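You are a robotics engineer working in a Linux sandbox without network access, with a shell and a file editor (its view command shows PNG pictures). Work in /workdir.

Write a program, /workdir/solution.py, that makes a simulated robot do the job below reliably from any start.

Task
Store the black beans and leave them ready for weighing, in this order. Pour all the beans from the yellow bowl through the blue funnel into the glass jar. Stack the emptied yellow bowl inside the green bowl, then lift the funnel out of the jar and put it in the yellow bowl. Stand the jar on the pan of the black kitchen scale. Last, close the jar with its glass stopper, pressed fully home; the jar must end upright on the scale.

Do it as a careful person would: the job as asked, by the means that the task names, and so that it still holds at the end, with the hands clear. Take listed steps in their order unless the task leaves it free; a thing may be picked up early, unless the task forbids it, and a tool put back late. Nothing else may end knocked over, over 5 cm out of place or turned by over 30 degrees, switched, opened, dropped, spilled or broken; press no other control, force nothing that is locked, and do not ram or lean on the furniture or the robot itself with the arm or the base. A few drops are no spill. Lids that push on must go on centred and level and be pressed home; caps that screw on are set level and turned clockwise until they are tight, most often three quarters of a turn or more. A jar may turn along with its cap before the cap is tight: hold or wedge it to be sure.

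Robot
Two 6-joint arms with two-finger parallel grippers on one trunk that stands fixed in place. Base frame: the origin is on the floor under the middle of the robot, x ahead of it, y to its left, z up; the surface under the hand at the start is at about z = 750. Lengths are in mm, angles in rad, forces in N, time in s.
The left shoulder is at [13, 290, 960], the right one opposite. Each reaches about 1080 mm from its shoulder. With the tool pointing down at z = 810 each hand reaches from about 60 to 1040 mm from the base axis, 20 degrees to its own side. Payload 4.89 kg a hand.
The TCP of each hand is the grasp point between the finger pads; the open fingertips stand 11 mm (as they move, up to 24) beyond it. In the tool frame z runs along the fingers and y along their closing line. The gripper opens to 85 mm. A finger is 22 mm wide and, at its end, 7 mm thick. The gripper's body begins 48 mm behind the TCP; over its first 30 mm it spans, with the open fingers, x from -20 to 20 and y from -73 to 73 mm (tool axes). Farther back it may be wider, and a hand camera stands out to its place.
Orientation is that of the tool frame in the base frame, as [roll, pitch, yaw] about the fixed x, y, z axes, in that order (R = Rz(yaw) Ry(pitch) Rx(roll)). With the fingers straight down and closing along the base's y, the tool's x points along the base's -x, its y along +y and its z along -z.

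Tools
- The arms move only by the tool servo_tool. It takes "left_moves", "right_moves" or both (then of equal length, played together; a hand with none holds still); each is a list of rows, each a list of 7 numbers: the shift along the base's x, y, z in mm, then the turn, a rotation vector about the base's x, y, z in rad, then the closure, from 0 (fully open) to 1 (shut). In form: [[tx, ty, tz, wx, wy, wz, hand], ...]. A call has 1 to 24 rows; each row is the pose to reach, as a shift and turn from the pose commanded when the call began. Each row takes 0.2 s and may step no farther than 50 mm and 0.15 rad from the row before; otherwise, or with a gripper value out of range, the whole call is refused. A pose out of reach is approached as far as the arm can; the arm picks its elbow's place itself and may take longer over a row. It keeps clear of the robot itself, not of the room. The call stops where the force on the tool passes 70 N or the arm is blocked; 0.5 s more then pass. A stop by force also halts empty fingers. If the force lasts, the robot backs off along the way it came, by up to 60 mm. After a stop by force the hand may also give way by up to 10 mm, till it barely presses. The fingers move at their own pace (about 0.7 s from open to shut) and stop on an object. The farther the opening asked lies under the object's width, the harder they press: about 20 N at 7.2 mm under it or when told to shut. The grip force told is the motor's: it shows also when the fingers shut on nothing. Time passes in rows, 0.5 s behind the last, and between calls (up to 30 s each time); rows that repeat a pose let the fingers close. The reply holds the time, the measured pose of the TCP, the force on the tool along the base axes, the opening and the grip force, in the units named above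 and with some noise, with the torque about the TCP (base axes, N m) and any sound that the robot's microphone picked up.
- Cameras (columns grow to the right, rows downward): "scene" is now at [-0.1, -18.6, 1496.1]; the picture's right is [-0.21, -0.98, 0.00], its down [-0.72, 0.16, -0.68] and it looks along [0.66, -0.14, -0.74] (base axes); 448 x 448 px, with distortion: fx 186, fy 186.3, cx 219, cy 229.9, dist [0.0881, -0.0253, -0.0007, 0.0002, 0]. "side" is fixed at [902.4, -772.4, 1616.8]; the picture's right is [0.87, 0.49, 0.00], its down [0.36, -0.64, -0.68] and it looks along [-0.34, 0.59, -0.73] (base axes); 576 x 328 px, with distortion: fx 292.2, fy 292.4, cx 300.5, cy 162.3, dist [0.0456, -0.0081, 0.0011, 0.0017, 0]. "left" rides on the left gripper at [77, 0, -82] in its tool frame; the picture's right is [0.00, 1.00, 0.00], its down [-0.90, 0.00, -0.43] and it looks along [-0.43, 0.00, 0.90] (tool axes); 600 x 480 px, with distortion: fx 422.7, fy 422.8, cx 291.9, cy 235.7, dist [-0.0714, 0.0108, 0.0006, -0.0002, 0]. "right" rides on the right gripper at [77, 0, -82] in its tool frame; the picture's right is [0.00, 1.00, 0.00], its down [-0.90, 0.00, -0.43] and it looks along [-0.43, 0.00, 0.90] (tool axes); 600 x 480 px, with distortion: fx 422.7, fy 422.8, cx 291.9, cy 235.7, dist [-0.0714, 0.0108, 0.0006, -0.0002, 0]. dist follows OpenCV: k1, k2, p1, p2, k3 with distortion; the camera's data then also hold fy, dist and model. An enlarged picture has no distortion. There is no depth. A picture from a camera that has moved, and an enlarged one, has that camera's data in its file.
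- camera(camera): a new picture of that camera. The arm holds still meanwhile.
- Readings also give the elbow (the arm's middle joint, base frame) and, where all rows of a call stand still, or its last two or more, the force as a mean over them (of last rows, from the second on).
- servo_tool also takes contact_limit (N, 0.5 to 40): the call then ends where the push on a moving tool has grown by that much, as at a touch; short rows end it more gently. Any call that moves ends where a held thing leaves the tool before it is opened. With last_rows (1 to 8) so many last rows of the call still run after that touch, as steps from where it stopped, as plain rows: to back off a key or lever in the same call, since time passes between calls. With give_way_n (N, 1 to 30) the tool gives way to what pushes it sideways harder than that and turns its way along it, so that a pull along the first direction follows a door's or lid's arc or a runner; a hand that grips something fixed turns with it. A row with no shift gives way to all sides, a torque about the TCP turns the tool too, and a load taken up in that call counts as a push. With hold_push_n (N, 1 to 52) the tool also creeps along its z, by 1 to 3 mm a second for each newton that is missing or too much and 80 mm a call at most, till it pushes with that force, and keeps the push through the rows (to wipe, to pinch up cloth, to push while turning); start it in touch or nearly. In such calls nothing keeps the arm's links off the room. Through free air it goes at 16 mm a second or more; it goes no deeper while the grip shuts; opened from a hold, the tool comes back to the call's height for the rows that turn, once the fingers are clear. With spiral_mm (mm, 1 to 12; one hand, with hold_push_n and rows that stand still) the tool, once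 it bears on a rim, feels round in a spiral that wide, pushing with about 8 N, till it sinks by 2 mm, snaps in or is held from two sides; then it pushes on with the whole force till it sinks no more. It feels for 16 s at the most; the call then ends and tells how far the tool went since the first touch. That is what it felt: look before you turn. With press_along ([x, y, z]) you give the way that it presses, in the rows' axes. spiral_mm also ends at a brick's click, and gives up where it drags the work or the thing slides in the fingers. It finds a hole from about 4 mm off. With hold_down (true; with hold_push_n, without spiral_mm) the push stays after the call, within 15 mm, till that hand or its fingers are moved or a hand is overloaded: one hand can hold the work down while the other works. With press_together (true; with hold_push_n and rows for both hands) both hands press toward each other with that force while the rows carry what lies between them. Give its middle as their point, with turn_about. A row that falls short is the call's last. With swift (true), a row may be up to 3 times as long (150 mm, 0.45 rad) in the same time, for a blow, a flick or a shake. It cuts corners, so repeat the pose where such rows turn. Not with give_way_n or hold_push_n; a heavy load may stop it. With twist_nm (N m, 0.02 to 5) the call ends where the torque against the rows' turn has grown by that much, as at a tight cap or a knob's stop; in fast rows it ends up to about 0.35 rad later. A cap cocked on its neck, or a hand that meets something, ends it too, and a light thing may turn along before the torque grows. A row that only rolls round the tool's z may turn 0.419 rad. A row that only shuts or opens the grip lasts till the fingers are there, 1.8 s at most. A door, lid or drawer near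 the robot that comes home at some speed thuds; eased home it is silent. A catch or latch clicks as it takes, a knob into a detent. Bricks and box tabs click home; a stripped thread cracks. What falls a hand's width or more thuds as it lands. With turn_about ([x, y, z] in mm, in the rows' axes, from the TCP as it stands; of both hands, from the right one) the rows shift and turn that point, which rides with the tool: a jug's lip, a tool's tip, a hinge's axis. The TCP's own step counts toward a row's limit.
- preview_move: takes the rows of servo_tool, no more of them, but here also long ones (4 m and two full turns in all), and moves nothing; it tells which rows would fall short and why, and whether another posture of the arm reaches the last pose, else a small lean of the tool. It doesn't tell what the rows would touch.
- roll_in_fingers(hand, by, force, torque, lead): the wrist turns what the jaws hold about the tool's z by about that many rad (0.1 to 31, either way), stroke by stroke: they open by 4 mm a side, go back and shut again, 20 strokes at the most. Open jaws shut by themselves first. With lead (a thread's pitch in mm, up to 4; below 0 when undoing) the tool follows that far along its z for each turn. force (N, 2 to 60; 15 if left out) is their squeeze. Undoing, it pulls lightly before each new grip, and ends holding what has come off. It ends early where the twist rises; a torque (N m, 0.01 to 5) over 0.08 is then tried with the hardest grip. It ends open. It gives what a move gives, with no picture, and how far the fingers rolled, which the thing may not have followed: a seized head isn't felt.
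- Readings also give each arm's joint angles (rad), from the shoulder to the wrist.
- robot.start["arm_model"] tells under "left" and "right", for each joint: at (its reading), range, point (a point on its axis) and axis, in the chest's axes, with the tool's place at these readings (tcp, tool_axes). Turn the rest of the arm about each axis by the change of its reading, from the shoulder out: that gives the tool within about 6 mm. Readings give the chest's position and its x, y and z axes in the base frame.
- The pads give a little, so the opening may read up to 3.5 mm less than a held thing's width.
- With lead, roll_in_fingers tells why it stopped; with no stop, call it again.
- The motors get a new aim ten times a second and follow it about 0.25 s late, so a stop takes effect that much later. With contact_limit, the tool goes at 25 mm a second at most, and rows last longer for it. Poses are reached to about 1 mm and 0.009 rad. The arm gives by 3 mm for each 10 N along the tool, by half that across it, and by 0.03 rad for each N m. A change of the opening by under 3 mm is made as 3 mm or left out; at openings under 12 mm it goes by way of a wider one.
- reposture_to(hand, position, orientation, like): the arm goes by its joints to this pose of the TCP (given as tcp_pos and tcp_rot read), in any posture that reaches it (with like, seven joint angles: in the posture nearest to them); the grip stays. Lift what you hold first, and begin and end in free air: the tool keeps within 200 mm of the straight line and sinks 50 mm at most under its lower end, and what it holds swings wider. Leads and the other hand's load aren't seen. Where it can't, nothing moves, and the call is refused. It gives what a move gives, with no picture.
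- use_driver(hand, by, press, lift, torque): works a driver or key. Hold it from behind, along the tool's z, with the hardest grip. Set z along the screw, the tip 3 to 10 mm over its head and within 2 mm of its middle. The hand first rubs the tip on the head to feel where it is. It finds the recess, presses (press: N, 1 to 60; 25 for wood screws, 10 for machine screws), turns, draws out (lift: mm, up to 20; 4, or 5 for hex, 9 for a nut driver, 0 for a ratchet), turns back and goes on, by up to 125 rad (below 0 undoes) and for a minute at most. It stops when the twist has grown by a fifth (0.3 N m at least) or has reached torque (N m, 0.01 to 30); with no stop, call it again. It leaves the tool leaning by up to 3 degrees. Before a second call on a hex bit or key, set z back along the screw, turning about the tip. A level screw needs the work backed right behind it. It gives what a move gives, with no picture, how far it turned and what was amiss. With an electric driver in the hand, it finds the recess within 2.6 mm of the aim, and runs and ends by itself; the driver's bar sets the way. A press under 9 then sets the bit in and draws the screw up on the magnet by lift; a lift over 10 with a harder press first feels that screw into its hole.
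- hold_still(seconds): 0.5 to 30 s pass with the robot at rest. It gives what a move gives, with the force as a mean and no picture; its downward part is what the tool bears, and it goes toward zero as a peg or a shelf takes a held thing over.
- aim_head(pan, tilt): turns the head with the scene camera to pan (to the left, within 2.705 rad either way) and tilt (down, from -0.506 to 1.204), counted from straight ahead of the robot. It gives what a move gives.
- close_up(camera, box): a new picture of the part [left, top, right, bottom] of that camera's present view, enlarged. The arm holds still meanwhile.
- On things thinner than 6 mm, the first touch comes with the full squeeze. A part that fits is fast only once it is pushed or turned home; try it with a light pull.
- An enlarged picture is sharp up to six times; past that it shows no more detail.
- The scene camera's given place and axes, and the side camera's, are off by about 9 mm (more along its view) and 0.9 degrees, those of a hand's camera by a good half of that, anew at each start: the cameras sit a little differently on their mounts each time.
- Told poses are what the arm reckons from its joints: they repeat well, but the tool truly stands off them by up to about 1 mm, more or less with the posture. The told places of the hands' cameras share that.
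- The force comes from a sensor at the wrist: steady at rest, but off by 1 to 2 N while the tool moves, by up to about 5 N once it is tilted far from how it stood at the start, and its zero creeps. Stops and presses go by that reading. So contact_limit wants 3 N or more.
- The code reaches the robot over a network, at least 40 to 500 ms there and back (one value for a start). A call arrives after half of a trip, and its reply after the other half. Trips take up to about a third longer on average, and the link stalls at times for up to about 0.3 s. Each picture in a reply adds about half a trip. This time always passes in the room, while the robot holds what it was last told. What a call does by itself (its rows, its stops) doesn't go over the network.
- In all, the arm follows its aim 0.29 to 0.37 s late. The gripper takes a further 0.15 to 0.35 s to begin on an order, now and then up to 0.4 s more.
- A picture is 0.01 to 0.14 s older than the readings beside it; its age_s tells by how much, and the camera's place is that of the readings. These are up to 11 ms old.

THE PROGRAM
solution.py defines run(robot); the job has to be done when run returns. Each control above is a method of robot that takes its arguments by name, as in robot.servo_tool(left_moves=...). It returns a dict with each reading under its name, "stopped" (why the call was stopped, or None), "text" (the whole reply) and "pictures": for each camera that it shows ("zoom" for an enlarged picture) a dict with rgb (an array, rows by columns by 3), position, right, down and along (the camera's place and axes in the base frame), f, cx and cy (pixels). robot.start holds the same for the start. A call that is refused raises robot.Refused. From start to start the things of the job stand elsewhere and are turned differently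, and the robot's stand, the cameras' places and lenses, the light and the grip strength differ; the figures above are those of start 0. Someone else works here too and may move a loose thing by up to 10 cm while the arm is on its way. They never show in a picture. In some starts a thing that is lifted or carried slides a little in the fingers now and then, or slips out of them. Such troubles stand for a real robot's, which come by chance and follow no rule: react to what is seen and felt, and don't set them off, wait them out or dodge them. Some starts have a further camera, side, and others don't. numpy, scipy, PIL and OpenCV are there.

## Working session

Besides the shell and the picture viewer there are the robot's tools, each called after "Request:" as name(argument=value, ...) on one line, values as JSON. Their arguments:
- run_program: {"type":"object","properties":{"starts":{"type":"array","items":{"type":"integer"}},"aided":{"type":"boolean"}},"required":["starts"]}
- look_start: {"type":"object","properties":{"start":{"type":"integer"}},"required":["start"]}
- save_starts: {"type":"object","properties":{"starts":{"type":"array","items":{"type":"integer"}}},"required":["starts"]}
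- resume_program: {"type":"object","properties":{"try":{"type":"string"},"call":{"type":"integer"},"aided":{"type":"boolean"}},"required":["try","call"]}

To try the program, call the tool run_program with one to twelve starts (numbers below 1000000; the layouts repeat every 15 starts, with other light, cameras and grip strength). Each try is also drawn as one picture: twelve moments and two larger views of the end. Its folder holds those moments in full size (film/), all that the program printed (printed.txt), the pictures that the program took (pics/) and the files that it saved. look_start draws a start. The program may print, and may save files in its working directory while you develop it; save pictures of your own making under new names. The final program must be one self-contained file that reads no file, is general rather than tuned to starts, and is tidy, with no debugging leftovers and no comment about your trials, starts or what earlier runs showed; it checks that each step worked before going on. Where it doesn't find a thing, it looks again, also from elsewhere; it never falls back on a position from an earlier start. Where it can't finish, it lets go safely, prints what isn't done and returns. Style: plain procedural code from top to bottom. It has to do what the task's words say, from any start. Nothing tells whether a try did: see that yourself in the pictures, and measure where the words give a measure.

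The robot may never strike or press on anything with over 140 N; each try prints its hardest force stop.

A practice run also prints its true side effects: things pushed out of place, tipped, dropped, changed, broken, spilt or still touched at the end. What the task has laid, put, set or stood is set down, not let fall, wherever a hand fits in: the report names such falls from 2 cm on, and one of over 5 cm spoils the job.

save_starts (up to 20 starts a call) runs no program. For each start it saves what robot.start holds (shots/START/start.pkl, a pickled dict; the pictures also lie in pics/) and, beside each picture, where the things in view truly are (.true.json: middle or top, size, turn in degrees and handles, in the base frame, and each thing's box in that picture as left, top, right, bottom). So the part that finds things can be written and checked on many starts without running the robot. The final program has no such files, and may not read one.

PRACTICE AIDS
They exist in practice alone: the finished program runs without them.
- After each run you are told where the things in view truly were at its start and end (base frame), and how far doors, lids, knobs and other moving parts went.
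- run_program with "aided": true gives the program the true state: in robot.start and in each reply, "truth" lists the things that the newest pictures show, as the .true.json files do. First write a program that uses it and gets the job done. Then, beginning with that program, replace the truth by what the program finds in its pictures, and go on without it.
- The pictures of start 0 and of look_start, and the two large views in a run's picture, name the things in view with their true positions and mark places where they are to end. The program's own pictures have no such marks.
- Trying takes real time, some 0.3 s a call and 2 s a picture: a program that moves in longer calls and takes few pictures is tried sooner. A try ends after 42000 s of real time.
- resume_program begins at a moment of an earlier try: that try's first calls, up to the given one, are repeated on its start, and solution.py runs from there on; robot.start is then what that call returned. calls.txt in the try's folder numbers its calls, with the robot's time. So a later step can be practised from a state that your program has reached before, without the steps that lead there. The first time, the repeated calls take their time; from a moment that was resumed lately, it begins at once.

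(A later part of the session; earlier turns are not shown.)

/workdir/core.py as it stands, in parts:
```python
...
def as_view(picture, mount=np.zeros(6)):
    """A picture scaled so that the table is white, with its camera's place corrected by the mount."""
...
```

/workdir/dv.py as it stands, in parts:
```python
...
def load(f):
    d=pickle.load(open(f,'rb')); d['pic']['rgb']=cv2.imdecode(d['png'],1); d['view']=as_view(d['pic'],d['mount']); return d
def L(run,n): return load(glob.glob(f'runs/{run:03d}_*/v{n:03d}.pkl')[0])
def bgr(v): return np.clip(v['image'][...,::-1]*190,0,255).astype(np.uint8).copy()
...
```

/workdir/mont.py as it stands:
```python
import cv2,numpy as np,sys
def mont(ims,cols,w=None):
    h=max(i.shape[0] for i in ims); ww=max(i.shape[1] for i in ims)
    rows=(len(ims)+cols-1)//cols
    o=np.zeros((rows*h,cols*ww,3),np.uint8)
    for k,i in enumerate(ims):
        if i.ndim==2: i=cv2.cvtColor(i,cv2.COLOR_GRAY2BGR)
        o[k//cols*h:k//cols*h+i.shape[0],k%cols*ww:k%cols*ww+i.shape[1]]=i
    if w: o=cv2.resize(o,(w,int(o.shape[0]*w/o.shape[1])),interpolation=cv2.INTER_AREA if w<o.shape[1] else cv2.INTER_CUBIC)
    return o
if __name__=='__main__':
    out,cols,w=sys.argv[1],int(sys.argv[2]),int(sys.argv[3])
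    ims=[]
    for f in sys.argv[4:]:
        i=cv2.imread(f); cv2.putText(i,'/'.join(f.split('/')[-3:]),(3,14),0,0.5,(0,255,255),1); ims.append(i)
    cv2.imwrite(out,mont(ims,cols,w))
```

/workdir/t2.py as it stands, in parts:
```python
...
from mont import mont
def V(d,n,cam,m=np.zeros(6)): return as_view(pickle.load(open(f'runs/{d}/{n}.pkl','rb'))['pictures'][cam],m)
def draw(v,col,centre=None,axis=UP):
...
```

```bash
cd /workdir && cat src/e_search.py src/f_steps.py src/dev.py
```

```text
# ---------------------------------------------------------------- looking for things

def find(view, name):
    """Where a thing is in a picture, or None. Bowls and funnel are given by their rim, the jar by its lip."""
    if name == "scale":
        return find_scale(view)
    if name in ("jar", "stopper"):
        return find_glass(view, name)
    found = find_coloured(view, name, FUNNEL_TOP if name == "blue" else TABLE + BOWL_HEIGHT, least=0.35)
    return found and found[0]


def head_views():
    """Enlarged pictures of the table from the head's camera."""
    scene = as_view(state["robot"].start["pictures"]["scene"])
    for y in (-250, 150):
        corners = [(x, y + side, z) for x in (290, 1000) for side in (-380, 380) for z in (TABLE, FUNNEL_TOP)]
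        pixels = np.clip(project(scene, corners), 0, np.array(scene["image"].shape[1::-1]) - 1)
        box = [int(v) for v in (*pixels.min(0), *pixels.max(0))]
        yield as_view(state["robot"].close_up(camera="scene", box=box)["pictures"]["zoom"])


def aim_camera(hand, target, distance, dip, azimuths=None):
    """Point the hand's camera at a target from a side that the arm can reach. False if there is none."""
    if azimuths is None:
        camera_side = -tool_pose(hand)[1][:, 0]
        azimuths = np.arctan2(camera_side[1], camera_side[0]) + np.array([0, 45, -45, 90, -90, 135, -135, 180]) * DEG
    for azimuth in azimuths:
        position, axes = viewpoint(target, distance, azimuth, dip)
        if position[2] > TABLE + 175 and can_reach(hand, (position, axes)):
            return travel(hand, position, axes)
    return False


def sight(hand, target, distance=280, dip=86 * DEG):
    """A picture of a place from above; from farther or more aslant where the arm cannot get there."""
    for farther, lower in ((0, 0), (30, 15), (60, 28), (160, 40)):
        if aim_camera(hand, target, distance + farther, dip - lower * DEG):
            break
    return look(hand)


def hints(hand, name):
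    """Places to look for a thing: where it was, where the head sees it, where a sweep of the hand sees it."""
    if name in places:
        yield places[name]
        yield find(sight(hand, places[name], 450), name)
    park(hand)
    for view in head_views():
        yield find(view, name)
    side = 1 if hand == "left" else -1
    for x, y in ((650, 250), (650, -50), (450, -50), (450, 250), (800, 150), (800, 450), (500, 500)):
        yield find(sight(hand, np.array([x, side * y, TABLE]), 480, 70 * DEG), name)


def locate(hand, name):
    """Measure where a thing is from close by, searching for it if need be."""
    set_opening(hand, OPEN)
    for guess in hints(hand, name):
        for _ in range(0 if guess is None else 3):
            state["view"] = sight(hand, guess, LOOK_FROM[name])
            found = find(state["view"], name)
            if found is None:
                break
            if apart(found, guess) < 20:
                places[name] = found
                return found
            guess = found
    raise GiveUp(f"the {NAMES[name]} was not found")


def calibrate(hand):
    """Correct the mount of a hand's camera from several pictures of the bowls and the funnel."""
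    for _ in range(3):
        state["mount"][hand] = np.zeros(6)
        locate(hand, "yellow")
        views = [state["view"]]
        for name, distance, side, dip in (("yellow", 430, 0, 62), ("yellow", 350, 0, 42), ("yellow", 280, 90, 80),
                                          ("blue", 220, 90, 62), ("blue", 220, -90, 62), ("yellow", 280, -90, 80)):
            target = places.get(name, places["yellow"] + 80 * UP)
            azimuths = bearing(hand, target) + np.array([side, side * 0.7, side * 0.4, 20]) * DEG
            if aim_camera(hand, target, distance, dip * DEG, azimuths):
                views.append(look(hand))
        sights = []
        for view in views:
            for colour, z in (("yellow", TABLE + BOWL_HEIGHT), ("green", TABLE + BOWL_HEIGHT), ("blue", FUNNEL_TOP)):
                found = find_coloured(view, colour, z, free=True, least=0.4)
                if found:
                    sights.append((view, colour, at_height(found[0], z), found[2]))
        if len(sights) >= 4:
            state["mount"][hand], agreement = fit_mount(sights)
            if agreement > 0.3:
                return
    raise GiveUp(f"the {hand} camera's pictures do not agree")


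# ---------------------------------------------------------------- room for the hand

def room(points, radii, skip):
    """The least gap between some balls and the things on the table, apart from those to skip."""
    gaps = [30.0]
    for name, radius, top in (("blue", 66, 0), ("jar", JAR_RADIUS, 0), ("green", BOWL_RADIUS, 0),
                              ("yellow", BOWL_RADIUS, 0), ("stopper", STOPPER_RADIUS, 5)):
        if name in places and name not in skip:
            outside = np.linalg.norm(points[:, :2] - places[name][:2], axis=1) - radius
            above = points[:, 2] - places[name][2] - top
            gap = np.hypot(np.maximum(outside, 0), np.maximum(above, 0)) + np.minimum(np.maximum(outside, above), 0)
            gaps.append(np.min(gap - radii))
    return min(gaps)


def best_grip(hand, candidates, back, skip):
    """Of (cost, position, axes) grips, the reachable one with the most room for the least cost."""
    rated = []
    for cost, position, axes in candidates:
        way = [position - axes[:, 2] * back * part + UP * lift for part, lift in ((0, 0), (0.5, 0), (1, 0), (1, 60))]
        gap = min(room(point + HAND_BALLS[:, :3] @ axes.T, HAND_BALLS[:, 3], skip) for point in way)
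        rated.append((cost - gap, gap, position, axes))
    for _, gap, position, axes in sorted(rated, key=lambda entry: entry[0]):
        if gap > 2 and can_reach(hand, (position - axes[:, 2] * back + 60 * UP, axes), (position, axes)):
            return position, axes
    raise GiveUp("the hand has no room for its grip")


def withdraw(hand, distance):
    shift(hand, -tool_pose(hand)[1][:, 2] * distance, step=12)


def pinch_rim(colour, centre, position, axes, width):
    """Close in on a rim, watching that it stays put, and pinch it. Returns the hold, or None."""
    travel("right", position - axes[:, 2] * 60, axes)
    set_opening("right", width)
    for tolerance in (15, 5):
        view = look("right")
        normals = tangent_planes(view, colour, colour_patches(view, colour))
        seen, _, share = fit_body([(view, normals)], OUTLINE[colour], centre)
        position, moved, centre = position + seen - centre, apart(seen, centre), seen
        if share < 0.2 or moved > tolerance or not move("right", position, axes, contact_limit=4):
            withdraw("right", 40)
            return None
    set_opening("right", 0)
    if not holds("right", 1.5, 12):
        set_opening("right", width)
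        withdraw("right", 60)
        return None
    return axes.T @ (centre - position), axes.T @ UP


def carry(hand, hold, centre, axis, axes, step=25.0, turn_step=0.12, **options):
    return move(hand, *pose_for(hold, centre, axis, axes), step, turn_step, hold[0], **options)


def held_centre(hand, hold):
    position, axes = tool_pose(hand)
    return position + axes @ hold[0]


def hold_again(colour, hold, *more_views):
    """The right hand's hold on the bowl or the funnel as its camera sees it now; None if it is lost."""
    if not holds("right", 1.5, 12):
        return None
    return see_held("right", colour, hold, [look("right"), *more_views]) or hold


# ---------------------------------------------------------------- the yellow bowl

def bowl_grips(centre, liked_yaw):
    return [(3 * abs(wrap(yaw - liked_yaw)), centre + about_z(yaw) @ BOWL_GRIP_PLACE, about_z(yaw) @ BOWL_GRIP_AXES)
            for yaw in np.arange(24) * 15 * DEG]


def take_bowl():
    """Pinch the yellow bowl's rim and lift the bowl above everything else. Returns the hold."""
    for _ in range(6):
        centre = locate("right", "yellow")
        grips = bowl_grips(centre, bearing("right", centre) + 70 * DEG)
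        position, axes = best_grip("right", grips, 60, ["yellow"])
        hold = pinch_rim("yellow", centre, position, axes, 30)
        if hold is None:
            continue
        away = unit(at_height(centre - places["blue"], 0)) * (apart(centre, places["blue"]) < 150)
        if shift("right", 8 * away + 8 * UP, step=5) and shift("right", 12 * away + 12 * UP, step=8):
            hold = hold_again("yellow", hold)
            if hold and carry("right", hold, at_height(held_centre("right", hold), BOWL_TRAVEL), UP, axes, 20):
                return hold
        if holds("right", 1.5, 12):
            raise GiveUp("the yellow bowl could not be lifted")
    raise GiveUp("the yellow bowl could not be gripped")


def pour_target(direction, tilt, back=0.0):
    """Centre, axis and tool axes for the bowl, tilted with its lip just over the funnel's mouth."""
    frame = about_z(direction) @ about_y(tilt)
    height = np.interp(tilt / DEG, [0, 15, 30, 45, 55, 75, 90], [73, 58, 40, 23, 15, 7, 5])
    lip = places["blue"] - heading(direction) * (LIP_BACK + back) + UP * (height + back)
    return lip - frame[:, 0] * BOWL_RADIUS, frame[:, 2], frame @ BOWL_GRIP_AXES


def pour_direction(hold):
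    for offset in (108, 100, 92, 116, 84):
        direction = bearing("right", places["blue"]) + offset * DEG
        tilts = np.array([0, 30, 60, 90, LAST_TILT]) * DEG
        if can_reach("right", *(pose_for(hold, *pour_target(direction, tilt)) for tilt in tilts)):
            return direction
    raise GiveUp("the funnel is out of reach for pouring")


def watch_funnel(direction):
    """Set the left camera where it sees the funnel and into the tilted bowl."""
    for distance, dip in ((340, 52), (420, 47), (520, 40)):
        if aim_camera("left", places["blue"], distance, dip * DEG, direction + np.array([135, 147, 160]) * DEG):
            return
    raise GiveUp("the left camera cannot watch the funnel")


def funnel_stays(view):
    normals = tangent_planes(view, "blue", colour_patches(view, "blue"))
    return np.sum(np.abs(overhang(normals, view["position"], FUNNEL_OUTLINE, places["blue"], UP)) < 4) > 25


def beans_seen(view, centre, axis):
    """Whether dark spots show inside the yellow bowl; the finger on its rim is not counted."""
    spots = 0
    for contour in colour_patches(view, "yellow")[:1]:
        inside = cv2.drawContours(np.zeros(view["image"].shape[:2], np.uint8), [contour], -1, 1, cv2.FILLED)
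        dark = cv2.GaussianBlur(view["image"][..., 0], (0, 0), 0.8) < 0.33
        spots = np.sum(dark & (cv2.erode(inside, np.ones((7, 7), np.uint8)) > 0))
    return spots * (np.linalg.norm(centre - view["position"]) / view["lens"][0, 0]) ** 2 > 10


def tilt_bowl(hold, direction):
    """Tilt the bowl slowly over the funnel and back. Returns the hold and whether the bowl is empty."""
    for tilt in [20, 40, 55, 62] + list(range(68, LAST_TILT + 1, 4)):
        slow = tilt > 55
        carry("right", hold, *pour_target(direction, tilt * DEG), 15, 0.008 if slow else 0.06)
        if tilt > 20:
            view = look("left")
            hold = hold_again("yellow", hold, view)
            if hold is None:
                return None, False
            if not funnel_stays(view):
                break
    for back in (80, 50):
        if back <= tilt:
            carry("right", hold, *pour_target(direction, back * DEG, 6), 20, 0.1)
    empty = not beans_seen(look("left"), held_centre("right", hold), UP)
    for back in (25, 0):
        carry("right", hold, *pour_target(direction, back * DEG, 6), 25, 0.1)
    return hold_again("yellow", hold), empty


def pour_beans():
    """Pour the beans through the funnel. Returns the hold on the emptied bowl, if it is still held."""
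    hold = None
    for _ in range(6):
        if hold is None:
            park("left")
            locate("right", "blue")
            hold = take_bowl()
        direction = pour_direction(hold)
        carry("right", hold, *pour_target(direction, 0))
        watch_funnel(direction)
        view = look("left")
        hold = hold_again("yellow", hold, view)
        if hold is None:
            continue
        funnel = find(view, "blue")
        if funnel is None or apart(funnel, places["blue"]) > 4:
            carry("right", hold, *pour_target(direction, 0, 110))
            locate("left", "blue")
            park("left")
            continue
        hold, empty = tilt_bowl(hold, direction)
        if empty:
            park("left")
            return hold
    raise GiveUp("the bowl could not be emptied")


def see_green(view):
    normals = tangent_planes(view, "green", colour_patches(view, "green"))
    if len(normals) > 30:
        centre, _, share = fit_body([(view, normals)], BOWL_OUTLINE, places["green"])
        if share > 0.2:
            return centre
    for view in head_views():
        centre = find(view, "green")
        if centre is not None:
            return centre
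    raise GiveUp("the green bowl was not found")


def lower_into_green(hold):
    """Carry the yellow bowl over the green one, lower it until the finger nears the rim, and let go."""
    for _ in range(5):
        green = places["green"]
        _, axes = best_grip("right", bowl_grips(green + 20 * UP, bearing("right", green) + 70 * DEG), 60,
                            ["yellow", "green"])
        for centre in (at_height(held_centre("right", hold), BOWL_TRAVEL), at_height(green, BOWL_TRAVEL)):
            carry("right", hold, centre, UP, axes if centre[0] == green[0] else tool_pose("right")[1])
        carry("right", hold, green + 80 * UP, UP, axes, 20)
        view = look("right")
        if not holds("right", 1.5, 12):
            return
        hold = see_held("right", "yellow", hold, [view]) or hold
        places["green"] = see_green(view)
        if apart(places["green"], green) < 12:
            lean = axes @ BOWL_GRIP_AXES.T @ about_x(5 * DEG)[:, 2]
            carry("right", hold, places["green"] + 55 * UP, UP, axes, 10)
            carry("right", hold, places["green"] + 20 * UP, lean, axes, 8, contact_limit=4)
            set_opening("right", 16)
            withdraw("right", 60)
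            return


def nested():
    """Whether the yellow bowl is seen sitting in the green one."""
    set_opening("right", OPEN)
    found = find_coloured(sight("right", places["green"], 290, 68 * DEG), "yellow", TABLE + BOWL_HEIGHT, free=True)
    if not found:
        return False
    places["yellow"] = found[0]
    rise = found[0][2] - TABLE - BOWL_HEIGHT
    return apart(found[0], places["green"]) < 15 and 4 < rise < NESTED_RISE + 9 and found[1][2] > np.cos(15 * DEG)


def stack_bowls(hold):
    for _ in range(4):
        lower_into_green(hold or take_bowl())
        if nested():
            return
        hold = None
    raise GiveUp("the yellow bowl does not sit in the green one")


# ---------------------------------------------------------------- the funnel

def find_nest():
    """The rim of the stacked yellow bowl, measured with empty fingers."""
    locate("right", "yellow")
    found = find_coloured(state["view"], "yellow", TABLE + BOWL_HEIGHT + NESTED_RISE)
    places["yellow"] = places["green"] = found[0] if found else places["yellow"]
    return places["yellow"]


def move_funnel():
    for _ in range(5):
        centre = locate("right", "blue")
        tabs = funnel_tabs(state["view"], centre, UP)
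        grips = []
        for side in np.array([90, -90, 75, -75, 105, -105]) * DEG:
            frame = about_z(np.arctan2(tabs[1], tabs[0]) + side)
            for flip in (90, -90):
                axes = frame @ about_y(6 * DEG) @ about_z(flip * DEG) @ FINGERS_DOWN
                cost = 20 * abs(np.cos(side)) + 3 * (frame[:, 0] @ heading(bearing("right", centre)))
                grips.append((cost, centre + frame @ [FUNNEL_RADIUS - 1, 0, 5], axes))
        position, axes = best_grip("right", grips, 60, ["blue", "jar"])
        hold = pinch_rim("blue", centre, position, axes, 26)
        if hold is None:
            continue
        places["jar"] = at_height(centre, TABLE + JAR_HEIGHT)
        shift("right", 60 * UP, step=10)
        for _ in range(4):
            bowl = places["yellow"]
            carry("right", hold, at_height(bowl, FUNNEL_TOP + 60), UP, axes)
            carry("right", hold, bowl + (FUNNEL_HEIGHT + 25) * UP, UP, axes, 15)
            view = look("right")
            if not holds("right", 1.5, 12):
                break
            hold = see_held("right", "blue", hold, [view]) or hold
            found = find_coloured(view, "yellow", bowl[2], least=0.25)
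            if found and apart(found[0], bowl) < 12:
                floor = found[0] - (BOWL_HEIGHT - 5) * UP
                carry("right", hold, floor + (FUNNEL_HEIGHT + 10) * UP, UP, axes, 12)
                carry("right", hold, floor + (FUNNEL_HEIGHT - 6) * UP, UP, axes, 3, contact_limit=3)
                set_opening("right", 22)
                shift("right", 60 * UP, step=10)
                break
            if found:
                places["yellow"] = found[0]
        set_opening("right", OPEN)
        found = find_coloured(sight("right", places["yellow"] + 20 * UP), "blue", places["yellow"][2] + 20, True, 0.3)
        if found and apart(found[0], places["yellow"]) < 45:
            places["blue"] = found[0]
            return
    raise GiveUp("the funnel is not in the yellow bowl")


# ---------------------------------------------------------------- the jar

def upright_grips(hand, position, liked_yaw):
    return [(3 * abs(wrap(yaw - liked_yaw)), position, about_z(yaw) @ FINGERS_DOWN) for yaw in np.arange(12) * 30 * DEG]


def move_jar():
    for _ in range(5):
        pan = locate("right", "scale")
        lip = locate("right", "jar")
        position, axes = best_grip("right", upright_grips("right", lip - 3 * UP, 0), 60, ["jar"])
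        travel("right", position + 50 * UP, axes)
        look("right")
        if not move("right", position, axes, contact_limit=4) or not 76 < set_opening("right", 0) < 84:
            set_opening("right", OPEN)
            withdraw("right", 50)
            continue
        lift = SCALE_TOP - TABLE + 14
        shift("right", lift * UP, step=8)
        move("right", at_height(pan, position[2] + lift), step=20)
        look("right")
        shift("right", -20 * UP, step=3, contact_limit=4)
        places["jar"] = at_height(tool_pose("right")[0], SCALE_TOP + JAR_HEIGHT)
        set_opening("right", OPEN)
        withdraw("right", 50)
        return


# ---------------------------------------------------------------- the stopper

def close_jar():
    park("right")
    for _ in range(5):
        knob = locate("left", "stopper")
        position = at_height(knob, TABLE + STOPPER_HEIGHT - 1)
        axes = about_z(-90 * DEG) @ FINGERS_DOWN
        travel("left", position + 50 * UP, axes)
        look("left")
        move("left", position, axes, contact_limit=4)
        set_opening("left", 0)
        set_opening("left", 75)
        move("left", position, FINGERS_DOWN, turn_step=0.2)
        if not 46 < set_opening("left", 0) < 55:
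            set_opening("left", OPEN)
            withdraw("left", 50)
            continue
        lip = places["jar"]
        move("left", at_height(position, lip[2] + STOPPER_HEIGHT + 45), step=20)
        move("left", lip + (STOPPER_HEIGHT + 45) * UP, step=25)
        look("left")
        for azimuth in (20, 110):
            aim_camera("right", lip + 20 * UP, 300, 35 * DEG, np.array([azimuth, azimuth + 15]) * DEG)
            look("right")
        move("left", lip + (STOPPER_HEIGHT + 5) * UP, step=15)
        shift("left", -25 * UP, step=2, contact_limit=6)
        servo("left", np.zeros((15, 6)), hold_push_n=50)
        set_opening("left", OPEN)
        withdraw("left", 60)
        park("left")
        look("right")
        return


def run(robot):
    state.clear()
    places.clear()
    state.update(robot=robot, reply=robot.start, closure={"left": 0.0, "right": 0.0},
                 mount={"left": np.zeros(6), "right": np.zeros(6)})
    try:
        for view in head_views():
            for name in ("yellow", "green", "blue", "scale"):
                found = find(view, name)
                if found is not None:
                    places[name] = found
        park("right")
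        calibrate("left")
        locate("left", "stopper")
        park("left")
        calibrate("right")
        locate("right", "green")
        stack_bowls(pour_beans())
        move_funnel()
        move_jar()
        close_jar()
    except GiveUp as trouble:
        print("Not done:", trouble)
    park("left")
    park("right")


# ================= practice only =================
import pickle as _pk, time as _time, sys as _sys
_T={'n':0,'truth':{}, 'first':{}}
def _note(r):
    for t in r.get('truth') or []:
        n=t['name']
        if n=='bowl': continue
        _T['truth'][n]=t
        c=np.array(t.get('centre',t.get('top')))
        if n in _T['first'] and np.linalg.norm(c-_T['first'][n])>6 and n in ('green bowl','kitchen scale pan','glass jar','glass stopper','funnel','yellow bowl') and (holds('right',-1,1.5) or holds('right',13,76) or holds('right',84,90)) and not holds('left',40,60):
            _log('MOVED',n,_T['first'][n],'->',c,'tilt',t.get('tilt'))
        _T['first'][n]=c
    _T['bowls']=[t for t in r.get('truth') or [] if t['name']=='bowl']
def _log(*a):
    print('%.0f'%state['reply']['time'],*[np.round(x,1).tolist() if isinstance(x,np.ndarray) else round(x,2) if isinstance(x,float) else x for x in a])
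def _stack():
    f=_sys._getframe(2); o=[]
    while f and f.f_code.co_name!='run': o.append(f.f_code.co_name+('' if 'name' not in f.f_locals else ':'+str(f.f_locals['name']))); f=f.f_back
    return '<'.join(x for x in o if not x.startswith('_'))
def look(hand):
    r=state['robot'].camera(camera=hand); _note(r); p=r['pictures'][hand]; _T['n']+=1
    _pk.dump(dict(pic={k:v for k,v in p.items() if k!='rgb'},png=cv2.imencode('.png',p['rgb'])[1],mount=state['mount'][hand],truth=r.get('truth'),known=dict(_T['truth']),reply={k:v for k,v in state['reply'].items() if k not in('pictures','arm_model','text','truth')},tag=_stack(),hand=hand,places=dict(places)),open('v%03d.pkl'%_T['n'],'wb'))
    return as_view(p,state['mount'][hand])
def _true(name):
    k={'yellow':'yellow bowl','green':'green bowl','blue':'glass jar','jar':'glass jar','stopper':'glass stopper','scale':'kitchen scale pan'}[name]
    t=_T['truth'].get(k); return None if t is None else np.array(t.get('centre',t.get('top')))
if 'find_glass' not in globals():
    def find_glass(view,name):
        _note(state['robot'].camera(camera='scene'))
        c=_true(name); return None if c is None else c+UP*(56 if name=='jar' else 17)
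def _wrap(n,after):
    f=globals().get(n)
    if f is None: return
    def _g(*a,**k):
        r=f(*a,**k); after(r,*a,**k); return r
    globals()[n]=_g
_wrap('locate',lambda r,h,n:_log('locate',h,n,r,'err',None if _true(n) is None else (r-_true(n))[:2]))
_wrap('fit_mount',lambda r,s:_log('mount',r[0]*[1,1,1,1000,1000,1000],'agree',float(r[1]),len(s)))
def _held(r,hand,colour,hold,views):
    if r is None: return _log('held not seen',colour)
    p,R=tool_pose(hand); c,a=p+R@r[0],R@r[1]; e=None
    if colour=='yellow' and _T.get('bowls'):
        t=min(_T['bowls'],key=lambda t:np.linalg.norm(t['centre']-c)); e=(c-29*a-t['centre']).round(1).tolist(),t['tilt']
    _log('held v%d'%_T['n'],colour,r[0],r[1]*57.3,'tilt %.1f'%(np.arccos(a[2])/DEG),'err',e,'w',state['reply'][hand+'_grip_width'])
_wrap('see_held',_held)
def _srv(r,hand,rows,**o):
    h=[l for l in r['text'].split('\n') if 'heard' in l]
    if r['stopped'] or h or 'hold_push_n' in o: _log('servo',hand,(r['stopped'] or '')[:110],h,r[hand+'_tcp_pos'],r[hand+'_wrist_force'],'w',r[hand+'_grip_width'],_stack())
_wrap('servo',_srv)
_wrap('move',lambda r,h,p,*a,**k: None if r or state['reply']['stopped'] else _log('SHORT',h,np.array(p),tool_pose(h)[0],_stack()))
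_wrap('set_opening',lambda r,h,w: _log('grip',h,r) if w==0 else None)
for _n in ('nested','pour_direction','beans_seen','take_bowl','move_funnel','move_jar','close_jar'):
    _wrap(_n,lambda r,*a,_n=_n,**k:_log(_n,'->',r if not isinstance(r,tuple) else 'hold'))
_wrap('funnel_stays',lambda r,*a: None if r else _log('FUNNEL NOT STAYING'))
_run=run
def run(robot):
    t=_time.time(); state['reply']=robot.start; _note(robot.start); _run(robot); print('real',round(_time.time()-t),'pics',_T['n'])
```

```bash
cd /workdir && cat dv.py pk.py && ls runs runs/008* && cat runs/008*/printed.txt
```

```text
from core import *
import pickle,glob,sys
from mont import mont
def load(f):
    d=pickle.load(open(f,'rb')); d['pic']['rgb']=cv2.imdecode(d['png'],1); d['view']=as_view(d['pic'],d['mount']); return d
def L(run,n): return load(glob.glob(f'runs/{run:03d}_*/v{n:03d}.pkl')[0])
def bgr(v): return np.clip(v['image'][...,::-1]*190,0,255).astype(np.uint8).copy()
def pose_of(d,h): r=d['reply']; return np.array(r[h+'_tcp_pos']),Rotation.from_euler('xyz',r[h+'_tcp_rot']).as_matrix()
def edges(v,col,im):
    N=tangent_planes(v,col,colour_patches(v,col))
    for c in colour_patches(v,col): cv2.polylines(im,[c],True,(255,0,255),1)
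    return im
if __name__=='__main__':
    run,cols,w=map(int,sys.argv[1:4]); ims=[]
    for a in sys.argv[4:]:
        col=None
        if ':' in a: a,col=a.split(':')
        rn,n=(map(int,a.split('/')) if '/' in a else (run,int(a)))
        d=L(rn,n); im=bgr(d['view'])
        if col: edges(d['view'],{'y':'yellow','g':'green','b':'blue'}[col],im)
        cv2.putText(im,f"{rn}/{n} t{d['reply']['time']:.0f} "+d['tag'][:45],(3,20),0,0.6,(0,0,255),2); ims.append(im)
    cv2.imwrite('v/a.png',mont(ims,cols,w))
import sys,pickle,cv2,os
from mont import mont
d,cols,w=sys.argv[1],int(sys.argv[2]),int(sys.argv[3]); ims=[]
for n in sys.argv[4:]:
    r=pickle.load(open(f'{d}/{n}.pkl','rb'))
    for c in r['pictures'].values():
        i=c['rgb'][...,::-1].copy(); cv2.putText(i,n,(3,20),0,0.7,(0,255,255),2); ims.append(i)
cv2.imwrite('v/a.png',mont(ims,cols,w))
runs:
002_start9
003_start9
004_start9
005_start9
008_start0

runs/008_start0:
calls.txt
film
film.png
pics
printed.txt
solution.py
v001.pkl
v002.pkl
v003.pkl
v004.pkl
v005.pkl
v006.pkl
v007.pkl
v008.pkl
v009.pkl
v010.pkl
v011.pkl
v012.pkl
v013.pkl
v014.pkl
v015.pkl
v016.pkl
v017.pkl
v018.pkl
v019.pkl
v020.pkl
v021.pkl
v022.pkl
v023.pkl
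v024.pkl
v025.pkl
v026.pkl
v027.pkl
v028.pkl
v029.pkl
v030.pkl
v031.pkl
v032.pkl
v033.pkl
v034.pkl
v035.pkl
v036.pkl
v037.pkl
v038.pkl
v039.pkl
v040.pkl
v041.pkl
v042.pkl
v043.pkl
v044.pkl
v045.pkl
v046.pkl
v047.pkl
v048.pkl
v049.pkl
v050.pkl
v051.pkl
v052.pkl
v053.pkl
v054.pkl
v055.pkl
v056.pkl
v057.pkl
v058.pkl
v059.pkl
v060.pkl
v061.pkl
v062.pkl
v063.pkl
v064.pkl
v065.pkl
v066.pkl
v067.pkl
v068.pkl
v069.pkl
v070.pkl
v071.pkl
6 locate left yellow [670.9, -9.2, 808.0] err [-0.1, 1.8]
26 mount [-1.9, -2.2, 1.9, -5.0, 1.5, -8.9] agree 0.41 11
36 locate left stopper [698.0, 263.0, 789.0] err [0.0, 0.0]
46 locate right yellow [673.3, -9.5, 808.0] err [2.3, 1.5]
68 mount [-2.2, -4.0, 6.3, -3.4, 3.4, -6.0] agree 0.46 11
72 locate right green [787.7, -491.0, 808.0] err [0.7, 1.0]
75 locate right blue [723.2, -167.7, 892.0] err [0.2, 1.3]
78 locate right yellow [671.5, -10.2, 808.0] err [0.5, 0.8]
97 grip right 4.8
100 held v21 yellow [7.0, -64.0, 32.1] [-26.5, -18.0, -47.5] tilt 1.7 err ([4.9, 7.3, -5.8], 2) w 4.8
103 take_bowl -> hold
103 pour_direction -> 2.11
110 held v23 yellow [8.8, -61.7, 24.1] [-29.4, -18.9, -45.4] tilt 3.8 err ([0.4, 0.1, 0.7], 4) w 4.8
116 held v25 yellow [8.5, -61.3, 24.0] [-29.8, -19.3, -45.0] tilt 40.3 err ([-0.5, -0.3, 0.6], 40) w 4.8
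119 held v27 yellow [8.4, -61.5, 23.6] [-29.4, -19.1, -45.3] tilt 54.7 err ([-0.4, 0.5, 0.7], 54) w 4.8
124 held v29 yellow [8.3, -61.6, 23.6] [-29.3, -19.0, -45.4] tilt 61.6 err ([-0.3, -0.4, -0.1], 61) w 4.8
130 held v31 yellow [8.5, -61.8, 23.5] [-29.3, -18.8, -45.5] tilt 68.2 err ([-0.3, 0.5, 0.5], 68) w 4.8
133 held v33 yellow [7.9, -61.5, 23.1] [-29.3, -18.6, -45.6] tilt 71.9 err ([-0.3, 0.2, 0.9], 72) w 4.8
137 held v35 yellow [8.5, -61.7, 23.3] [-29.4, -18.6, -45.5] tilt 76.2 err ([0.0, 0.0, 0.1], 76) w 4.8
141 held v37 yellow [8.2, -62.2, 23.0] [-29.5, -18.4, -45.5] tilt 79.8 err ([-0.3, -0.1, 0.9], 79) w 4.8
145 held v39 yellow [7.9, -62.0, 22.9] [-29.6, -18.2, -45.5] tilt 84.2 err ([-0.2, -0.1, 0.3], 84) w 4.8
149 held v41 yellow [7.9, -61.8, 22.9] [-29.4, -18.2, -45.7] tilt 88.0 err ([-0.2, -0.1, 0.8], 88) w 4.8
153 held v43 yellow [7.7, -62.0, 22.9] [-29.5, -17.9, -45.8] tilt 91.9 err ([-0.1, 0.2, 0.7], 91) w 4.8
157 held v45 yellow [7.7, -61.9, 23.0] [-29.6, -17.7, -45.8] tilt 95.9 err ([0.1, 0.1, 0.8], 95) w 4.8
161 held v47 yellow [7.2, -61.4, 23.0] [-29.6, -17.6, -45.8] tilt 100.1 err ([-0.0, 0.1, 0.0], 100) w 4.8
165 held v49 yellow [7.0, -61.4, 22.9] [-29.6, -17.4, -45.9] tilt 104.1 err ([0.3, -0.2, 0.1], 104) w 4.8
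168 held v51 yellow [6.9, -61.6, 22.8] [-29.7, -17.4, -45.8] tilt 108.0 err ([0.1, -0.1, 0.4], 107) w 4.8
172 held v53 yellow [6.8, -61.6, 22.8] [-29.9, -17.2, -45.8] tilt 112.3 err ([-0.5, 0.5, 0.3], 112) w 4.8
178 beans_seen -> False
183 held v55 yellow [6.3, -63.7, 29.7] [-27.0, -17.3, -47.5] tilt 3.4 err ([0.2, 7.4, -3.9], 1) w 4.8
194 held v56 yellow [-0.6, -68.1, 71.6] [-6.0, -14.2, -55.2] tilt 22.7 err ([38.0, 27.9, -31.6], 3) w 4.8
208 MOVED yellow bowl [780.0, -495.0, 838.0] -> [785.0, -490.0, 764.0] tilt None
208 nested -> True
212 locate right blue [723.8, -168.4, 892.0] err [0.8, 0.6]
230 grip right 5.2
237 held v61 blue [11.5, 68.8, 38.3] [23.6, 44.3, -27.7] tilt 55.8 err None w 5.2
243 servo right stopped in row 6 (right hand): the force on the tool changed by as much as was asked; the commanded pose now l [] [716.8, -497.6, 796.4] [4.9, -6.9, 1.6] w 5.2 move<carry<move_funnel
254 MOVED green bowl [785.0, -490.0, 755.0] -> [831.0, -482.0, 755.0] tilt None
254 MOVED funnel [784.0, -495.0, 876.0] -> [834.0, -482.0, 801.0] tilt 34
254 MOVED yellow bowl [785.0, -490.0, 764.0] -> [831.0, -482.0, 764.0] tilt None
Not done: the funnel was not found
real 326 pics 71
```

View /workdir/start0/pics/000_side.png

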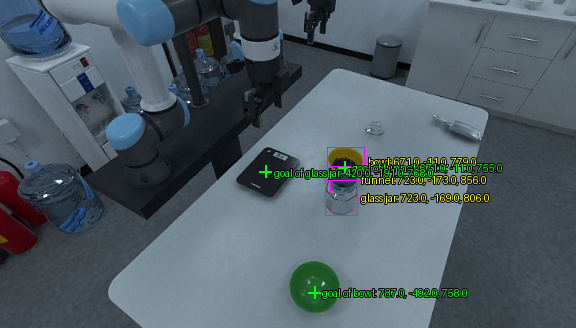

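```bash
cd /workdir && python3 dv.py 8 3 600 19:y 21:y 56:y 59:b 60:b 61:b
```

```text
(no output)
```

View /workdir/v/a.png

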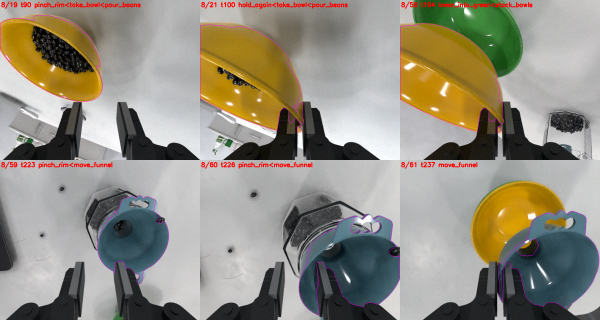

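```bash
cd /workdir && cat mont.py; python3 dv.py 8 3 1800 19:y 21:y 56:y 59:b 60:b 61:b
```

```text
import cv2,numpy as np,sys
def mont(ims,cols,w=None):
    h=max(i.shape[0] for i in ims); ww=max(i.shape[1] for i in ims)
    rows=(len(ims)+cols-1)//cols
    o=np.zeros((rows*h,cols*ww,3),np.uint8)
    for k,i in enumerate(ims):
        if i.ndim==2: i=cv2.cvtColor(i,cv2.COLOR_GRAY2BGR)
        o[k//cols*h:k//cols*h+i.shape[0],k%cols*ww:k%cols*ww+i.shape[1]]=i
    if w: o=cv2.resize(o,(w,int(o.shape[0]*w/o.shape[1])),interpolation=cv2.INTER_AREA if w<o.shape[1] else cv2.INTER_CUBIC)
    return o
if __name__=='__main__':
    out,cols,w=sys.argv[1],int(sys.argv[2]),int(sys.argv[3])
    ims=[]
    for f in sys.argv[4:]:
        i=cv2.imread(f); cv2.putText(i,'/'.join(f.split('/')[-3:]),(3,14),0,0.5,(0,255,255),1); ims.append(i)
    cv2.imwrite(out,mont(ims,cols,w))
```

View /workdir/v/a.png

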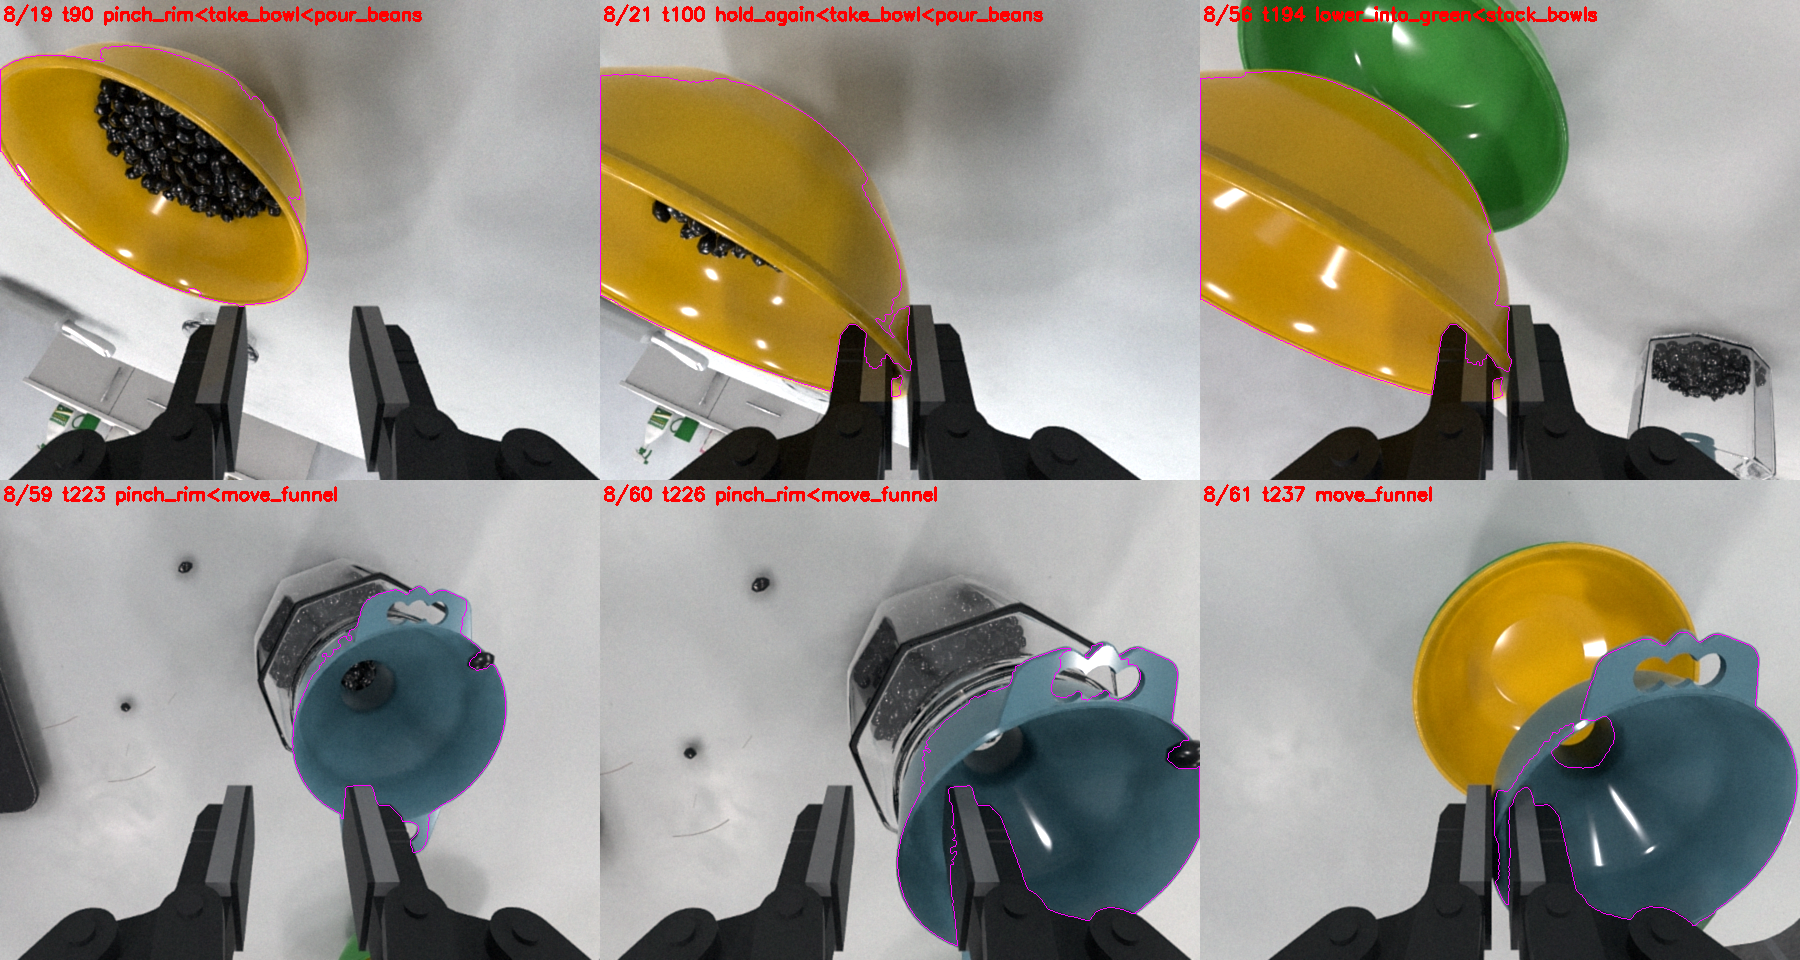

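```bash
cd /workdir && python3 dv.py 8 4 2000 30 32 34 36 38 40 42 44
```

```text
(no output)
```

View /workdir/v/a.png

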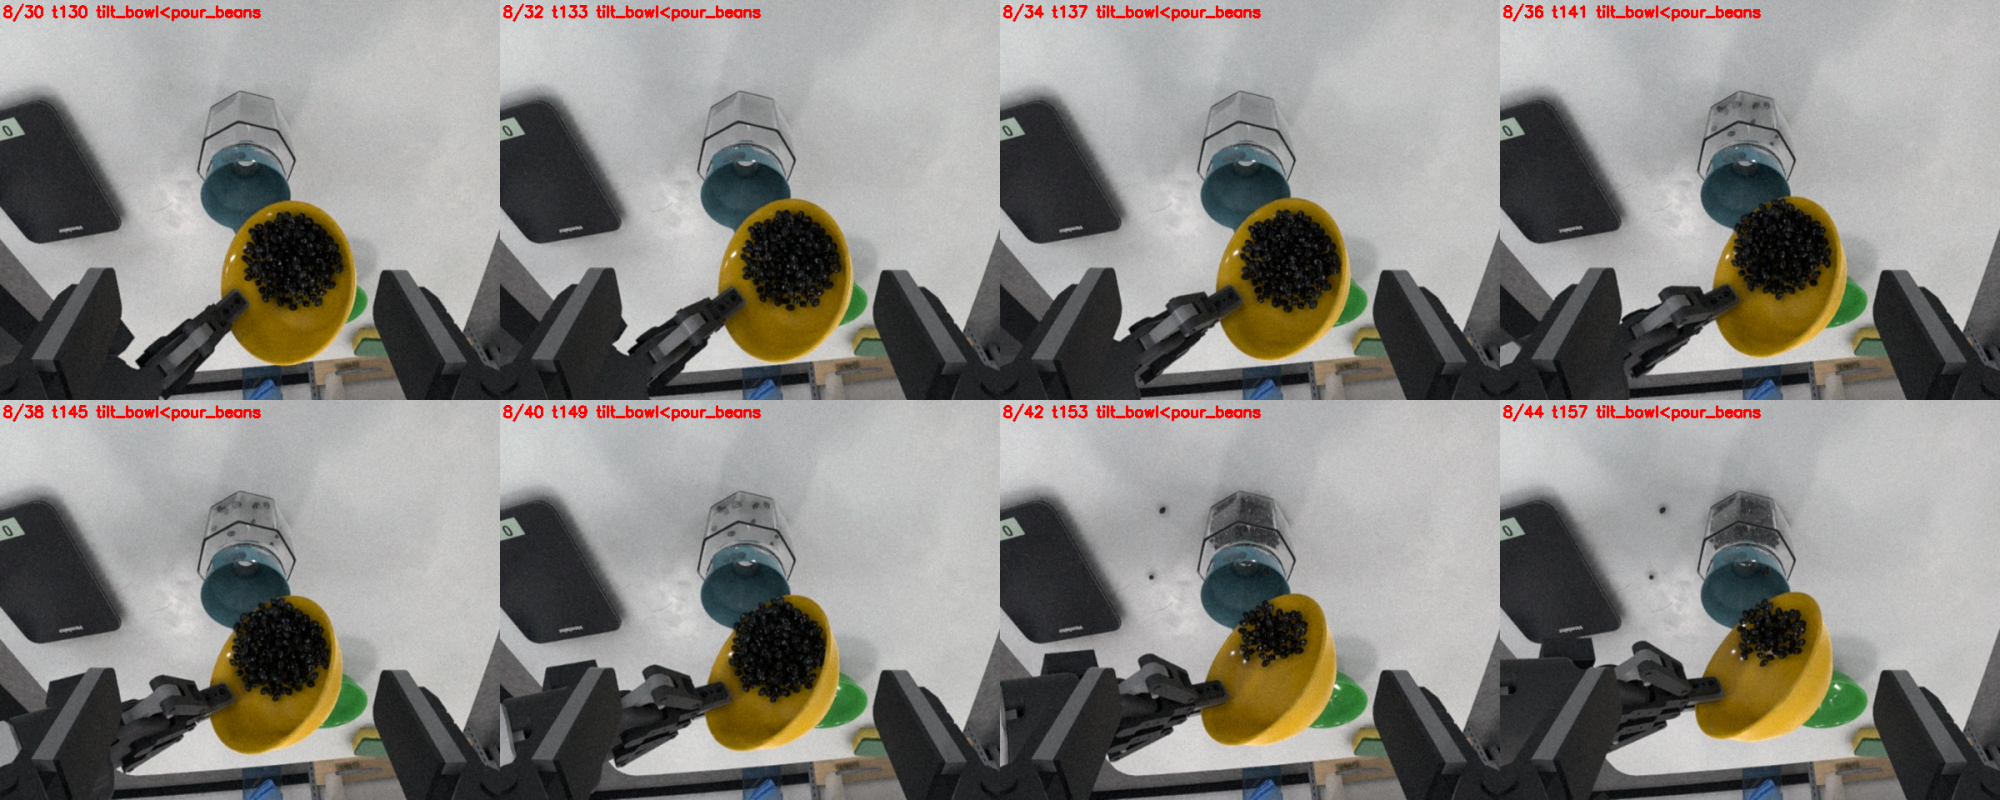

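```bash
cd /workdir && ls runs/005*/ runs/002*/ | tr '\n' ' '; python3 - <<'E'
from dv import *
ims=[]
for d,n in (('002_start9','stop_top'),('002_start9','stop_side'),('005_start9','jar_top'),('005_start9','j_pre'),('005_start9','js_top'),('005_start9','js_65'),('005_start9','s_pre'),('005_start9','s_over')):
    r=pickle.load(open(f'runs/{d}/{n}.pkl','rb'))
    for c in r['pictures'].values():
        i=bgr(as_view(c)); cv2.putText(i,n,(3,20),0,0.7,(0,0,255),2); ims.append(i)
ims.append(bgr(L(8,9)['view']))
cv2.imwrite('v/a.png',mont(ims,3,1800))
E
```

```text
runs/002_start9/: calls.txt film film.png gb_side.pkl jar_obl.pkl jar_side.pkl jar_side2.pkl jar_top.pkl pics printed.txt scale_top.pkl solution.py stop_side.pkl stop_side2.pkl stop_top.pkl yb_top.pkl  runs/005_start9/: above_green.pkl calls.txt closed.pkl empty.pkl f_down.pkl f_grip.pkl f_over.pkl f_pre.pkl f_rel.pkl f_up.pkl film film.png funnel_top.pkl in_green.pkl j_at.pkl j_over.pkl j_pre.pkl j_rel.pkl j_up.pkl jar_45.pkl jar_65.pkl jar_top.pkl js_65.pkl js_top.pkl pics printed.txt released.pkl s_at.pkl s_over.pkl s_pre.pkl s_up.pkl side0.pkl side1.pkl side2.pkl side3.pkl solution.py 
```

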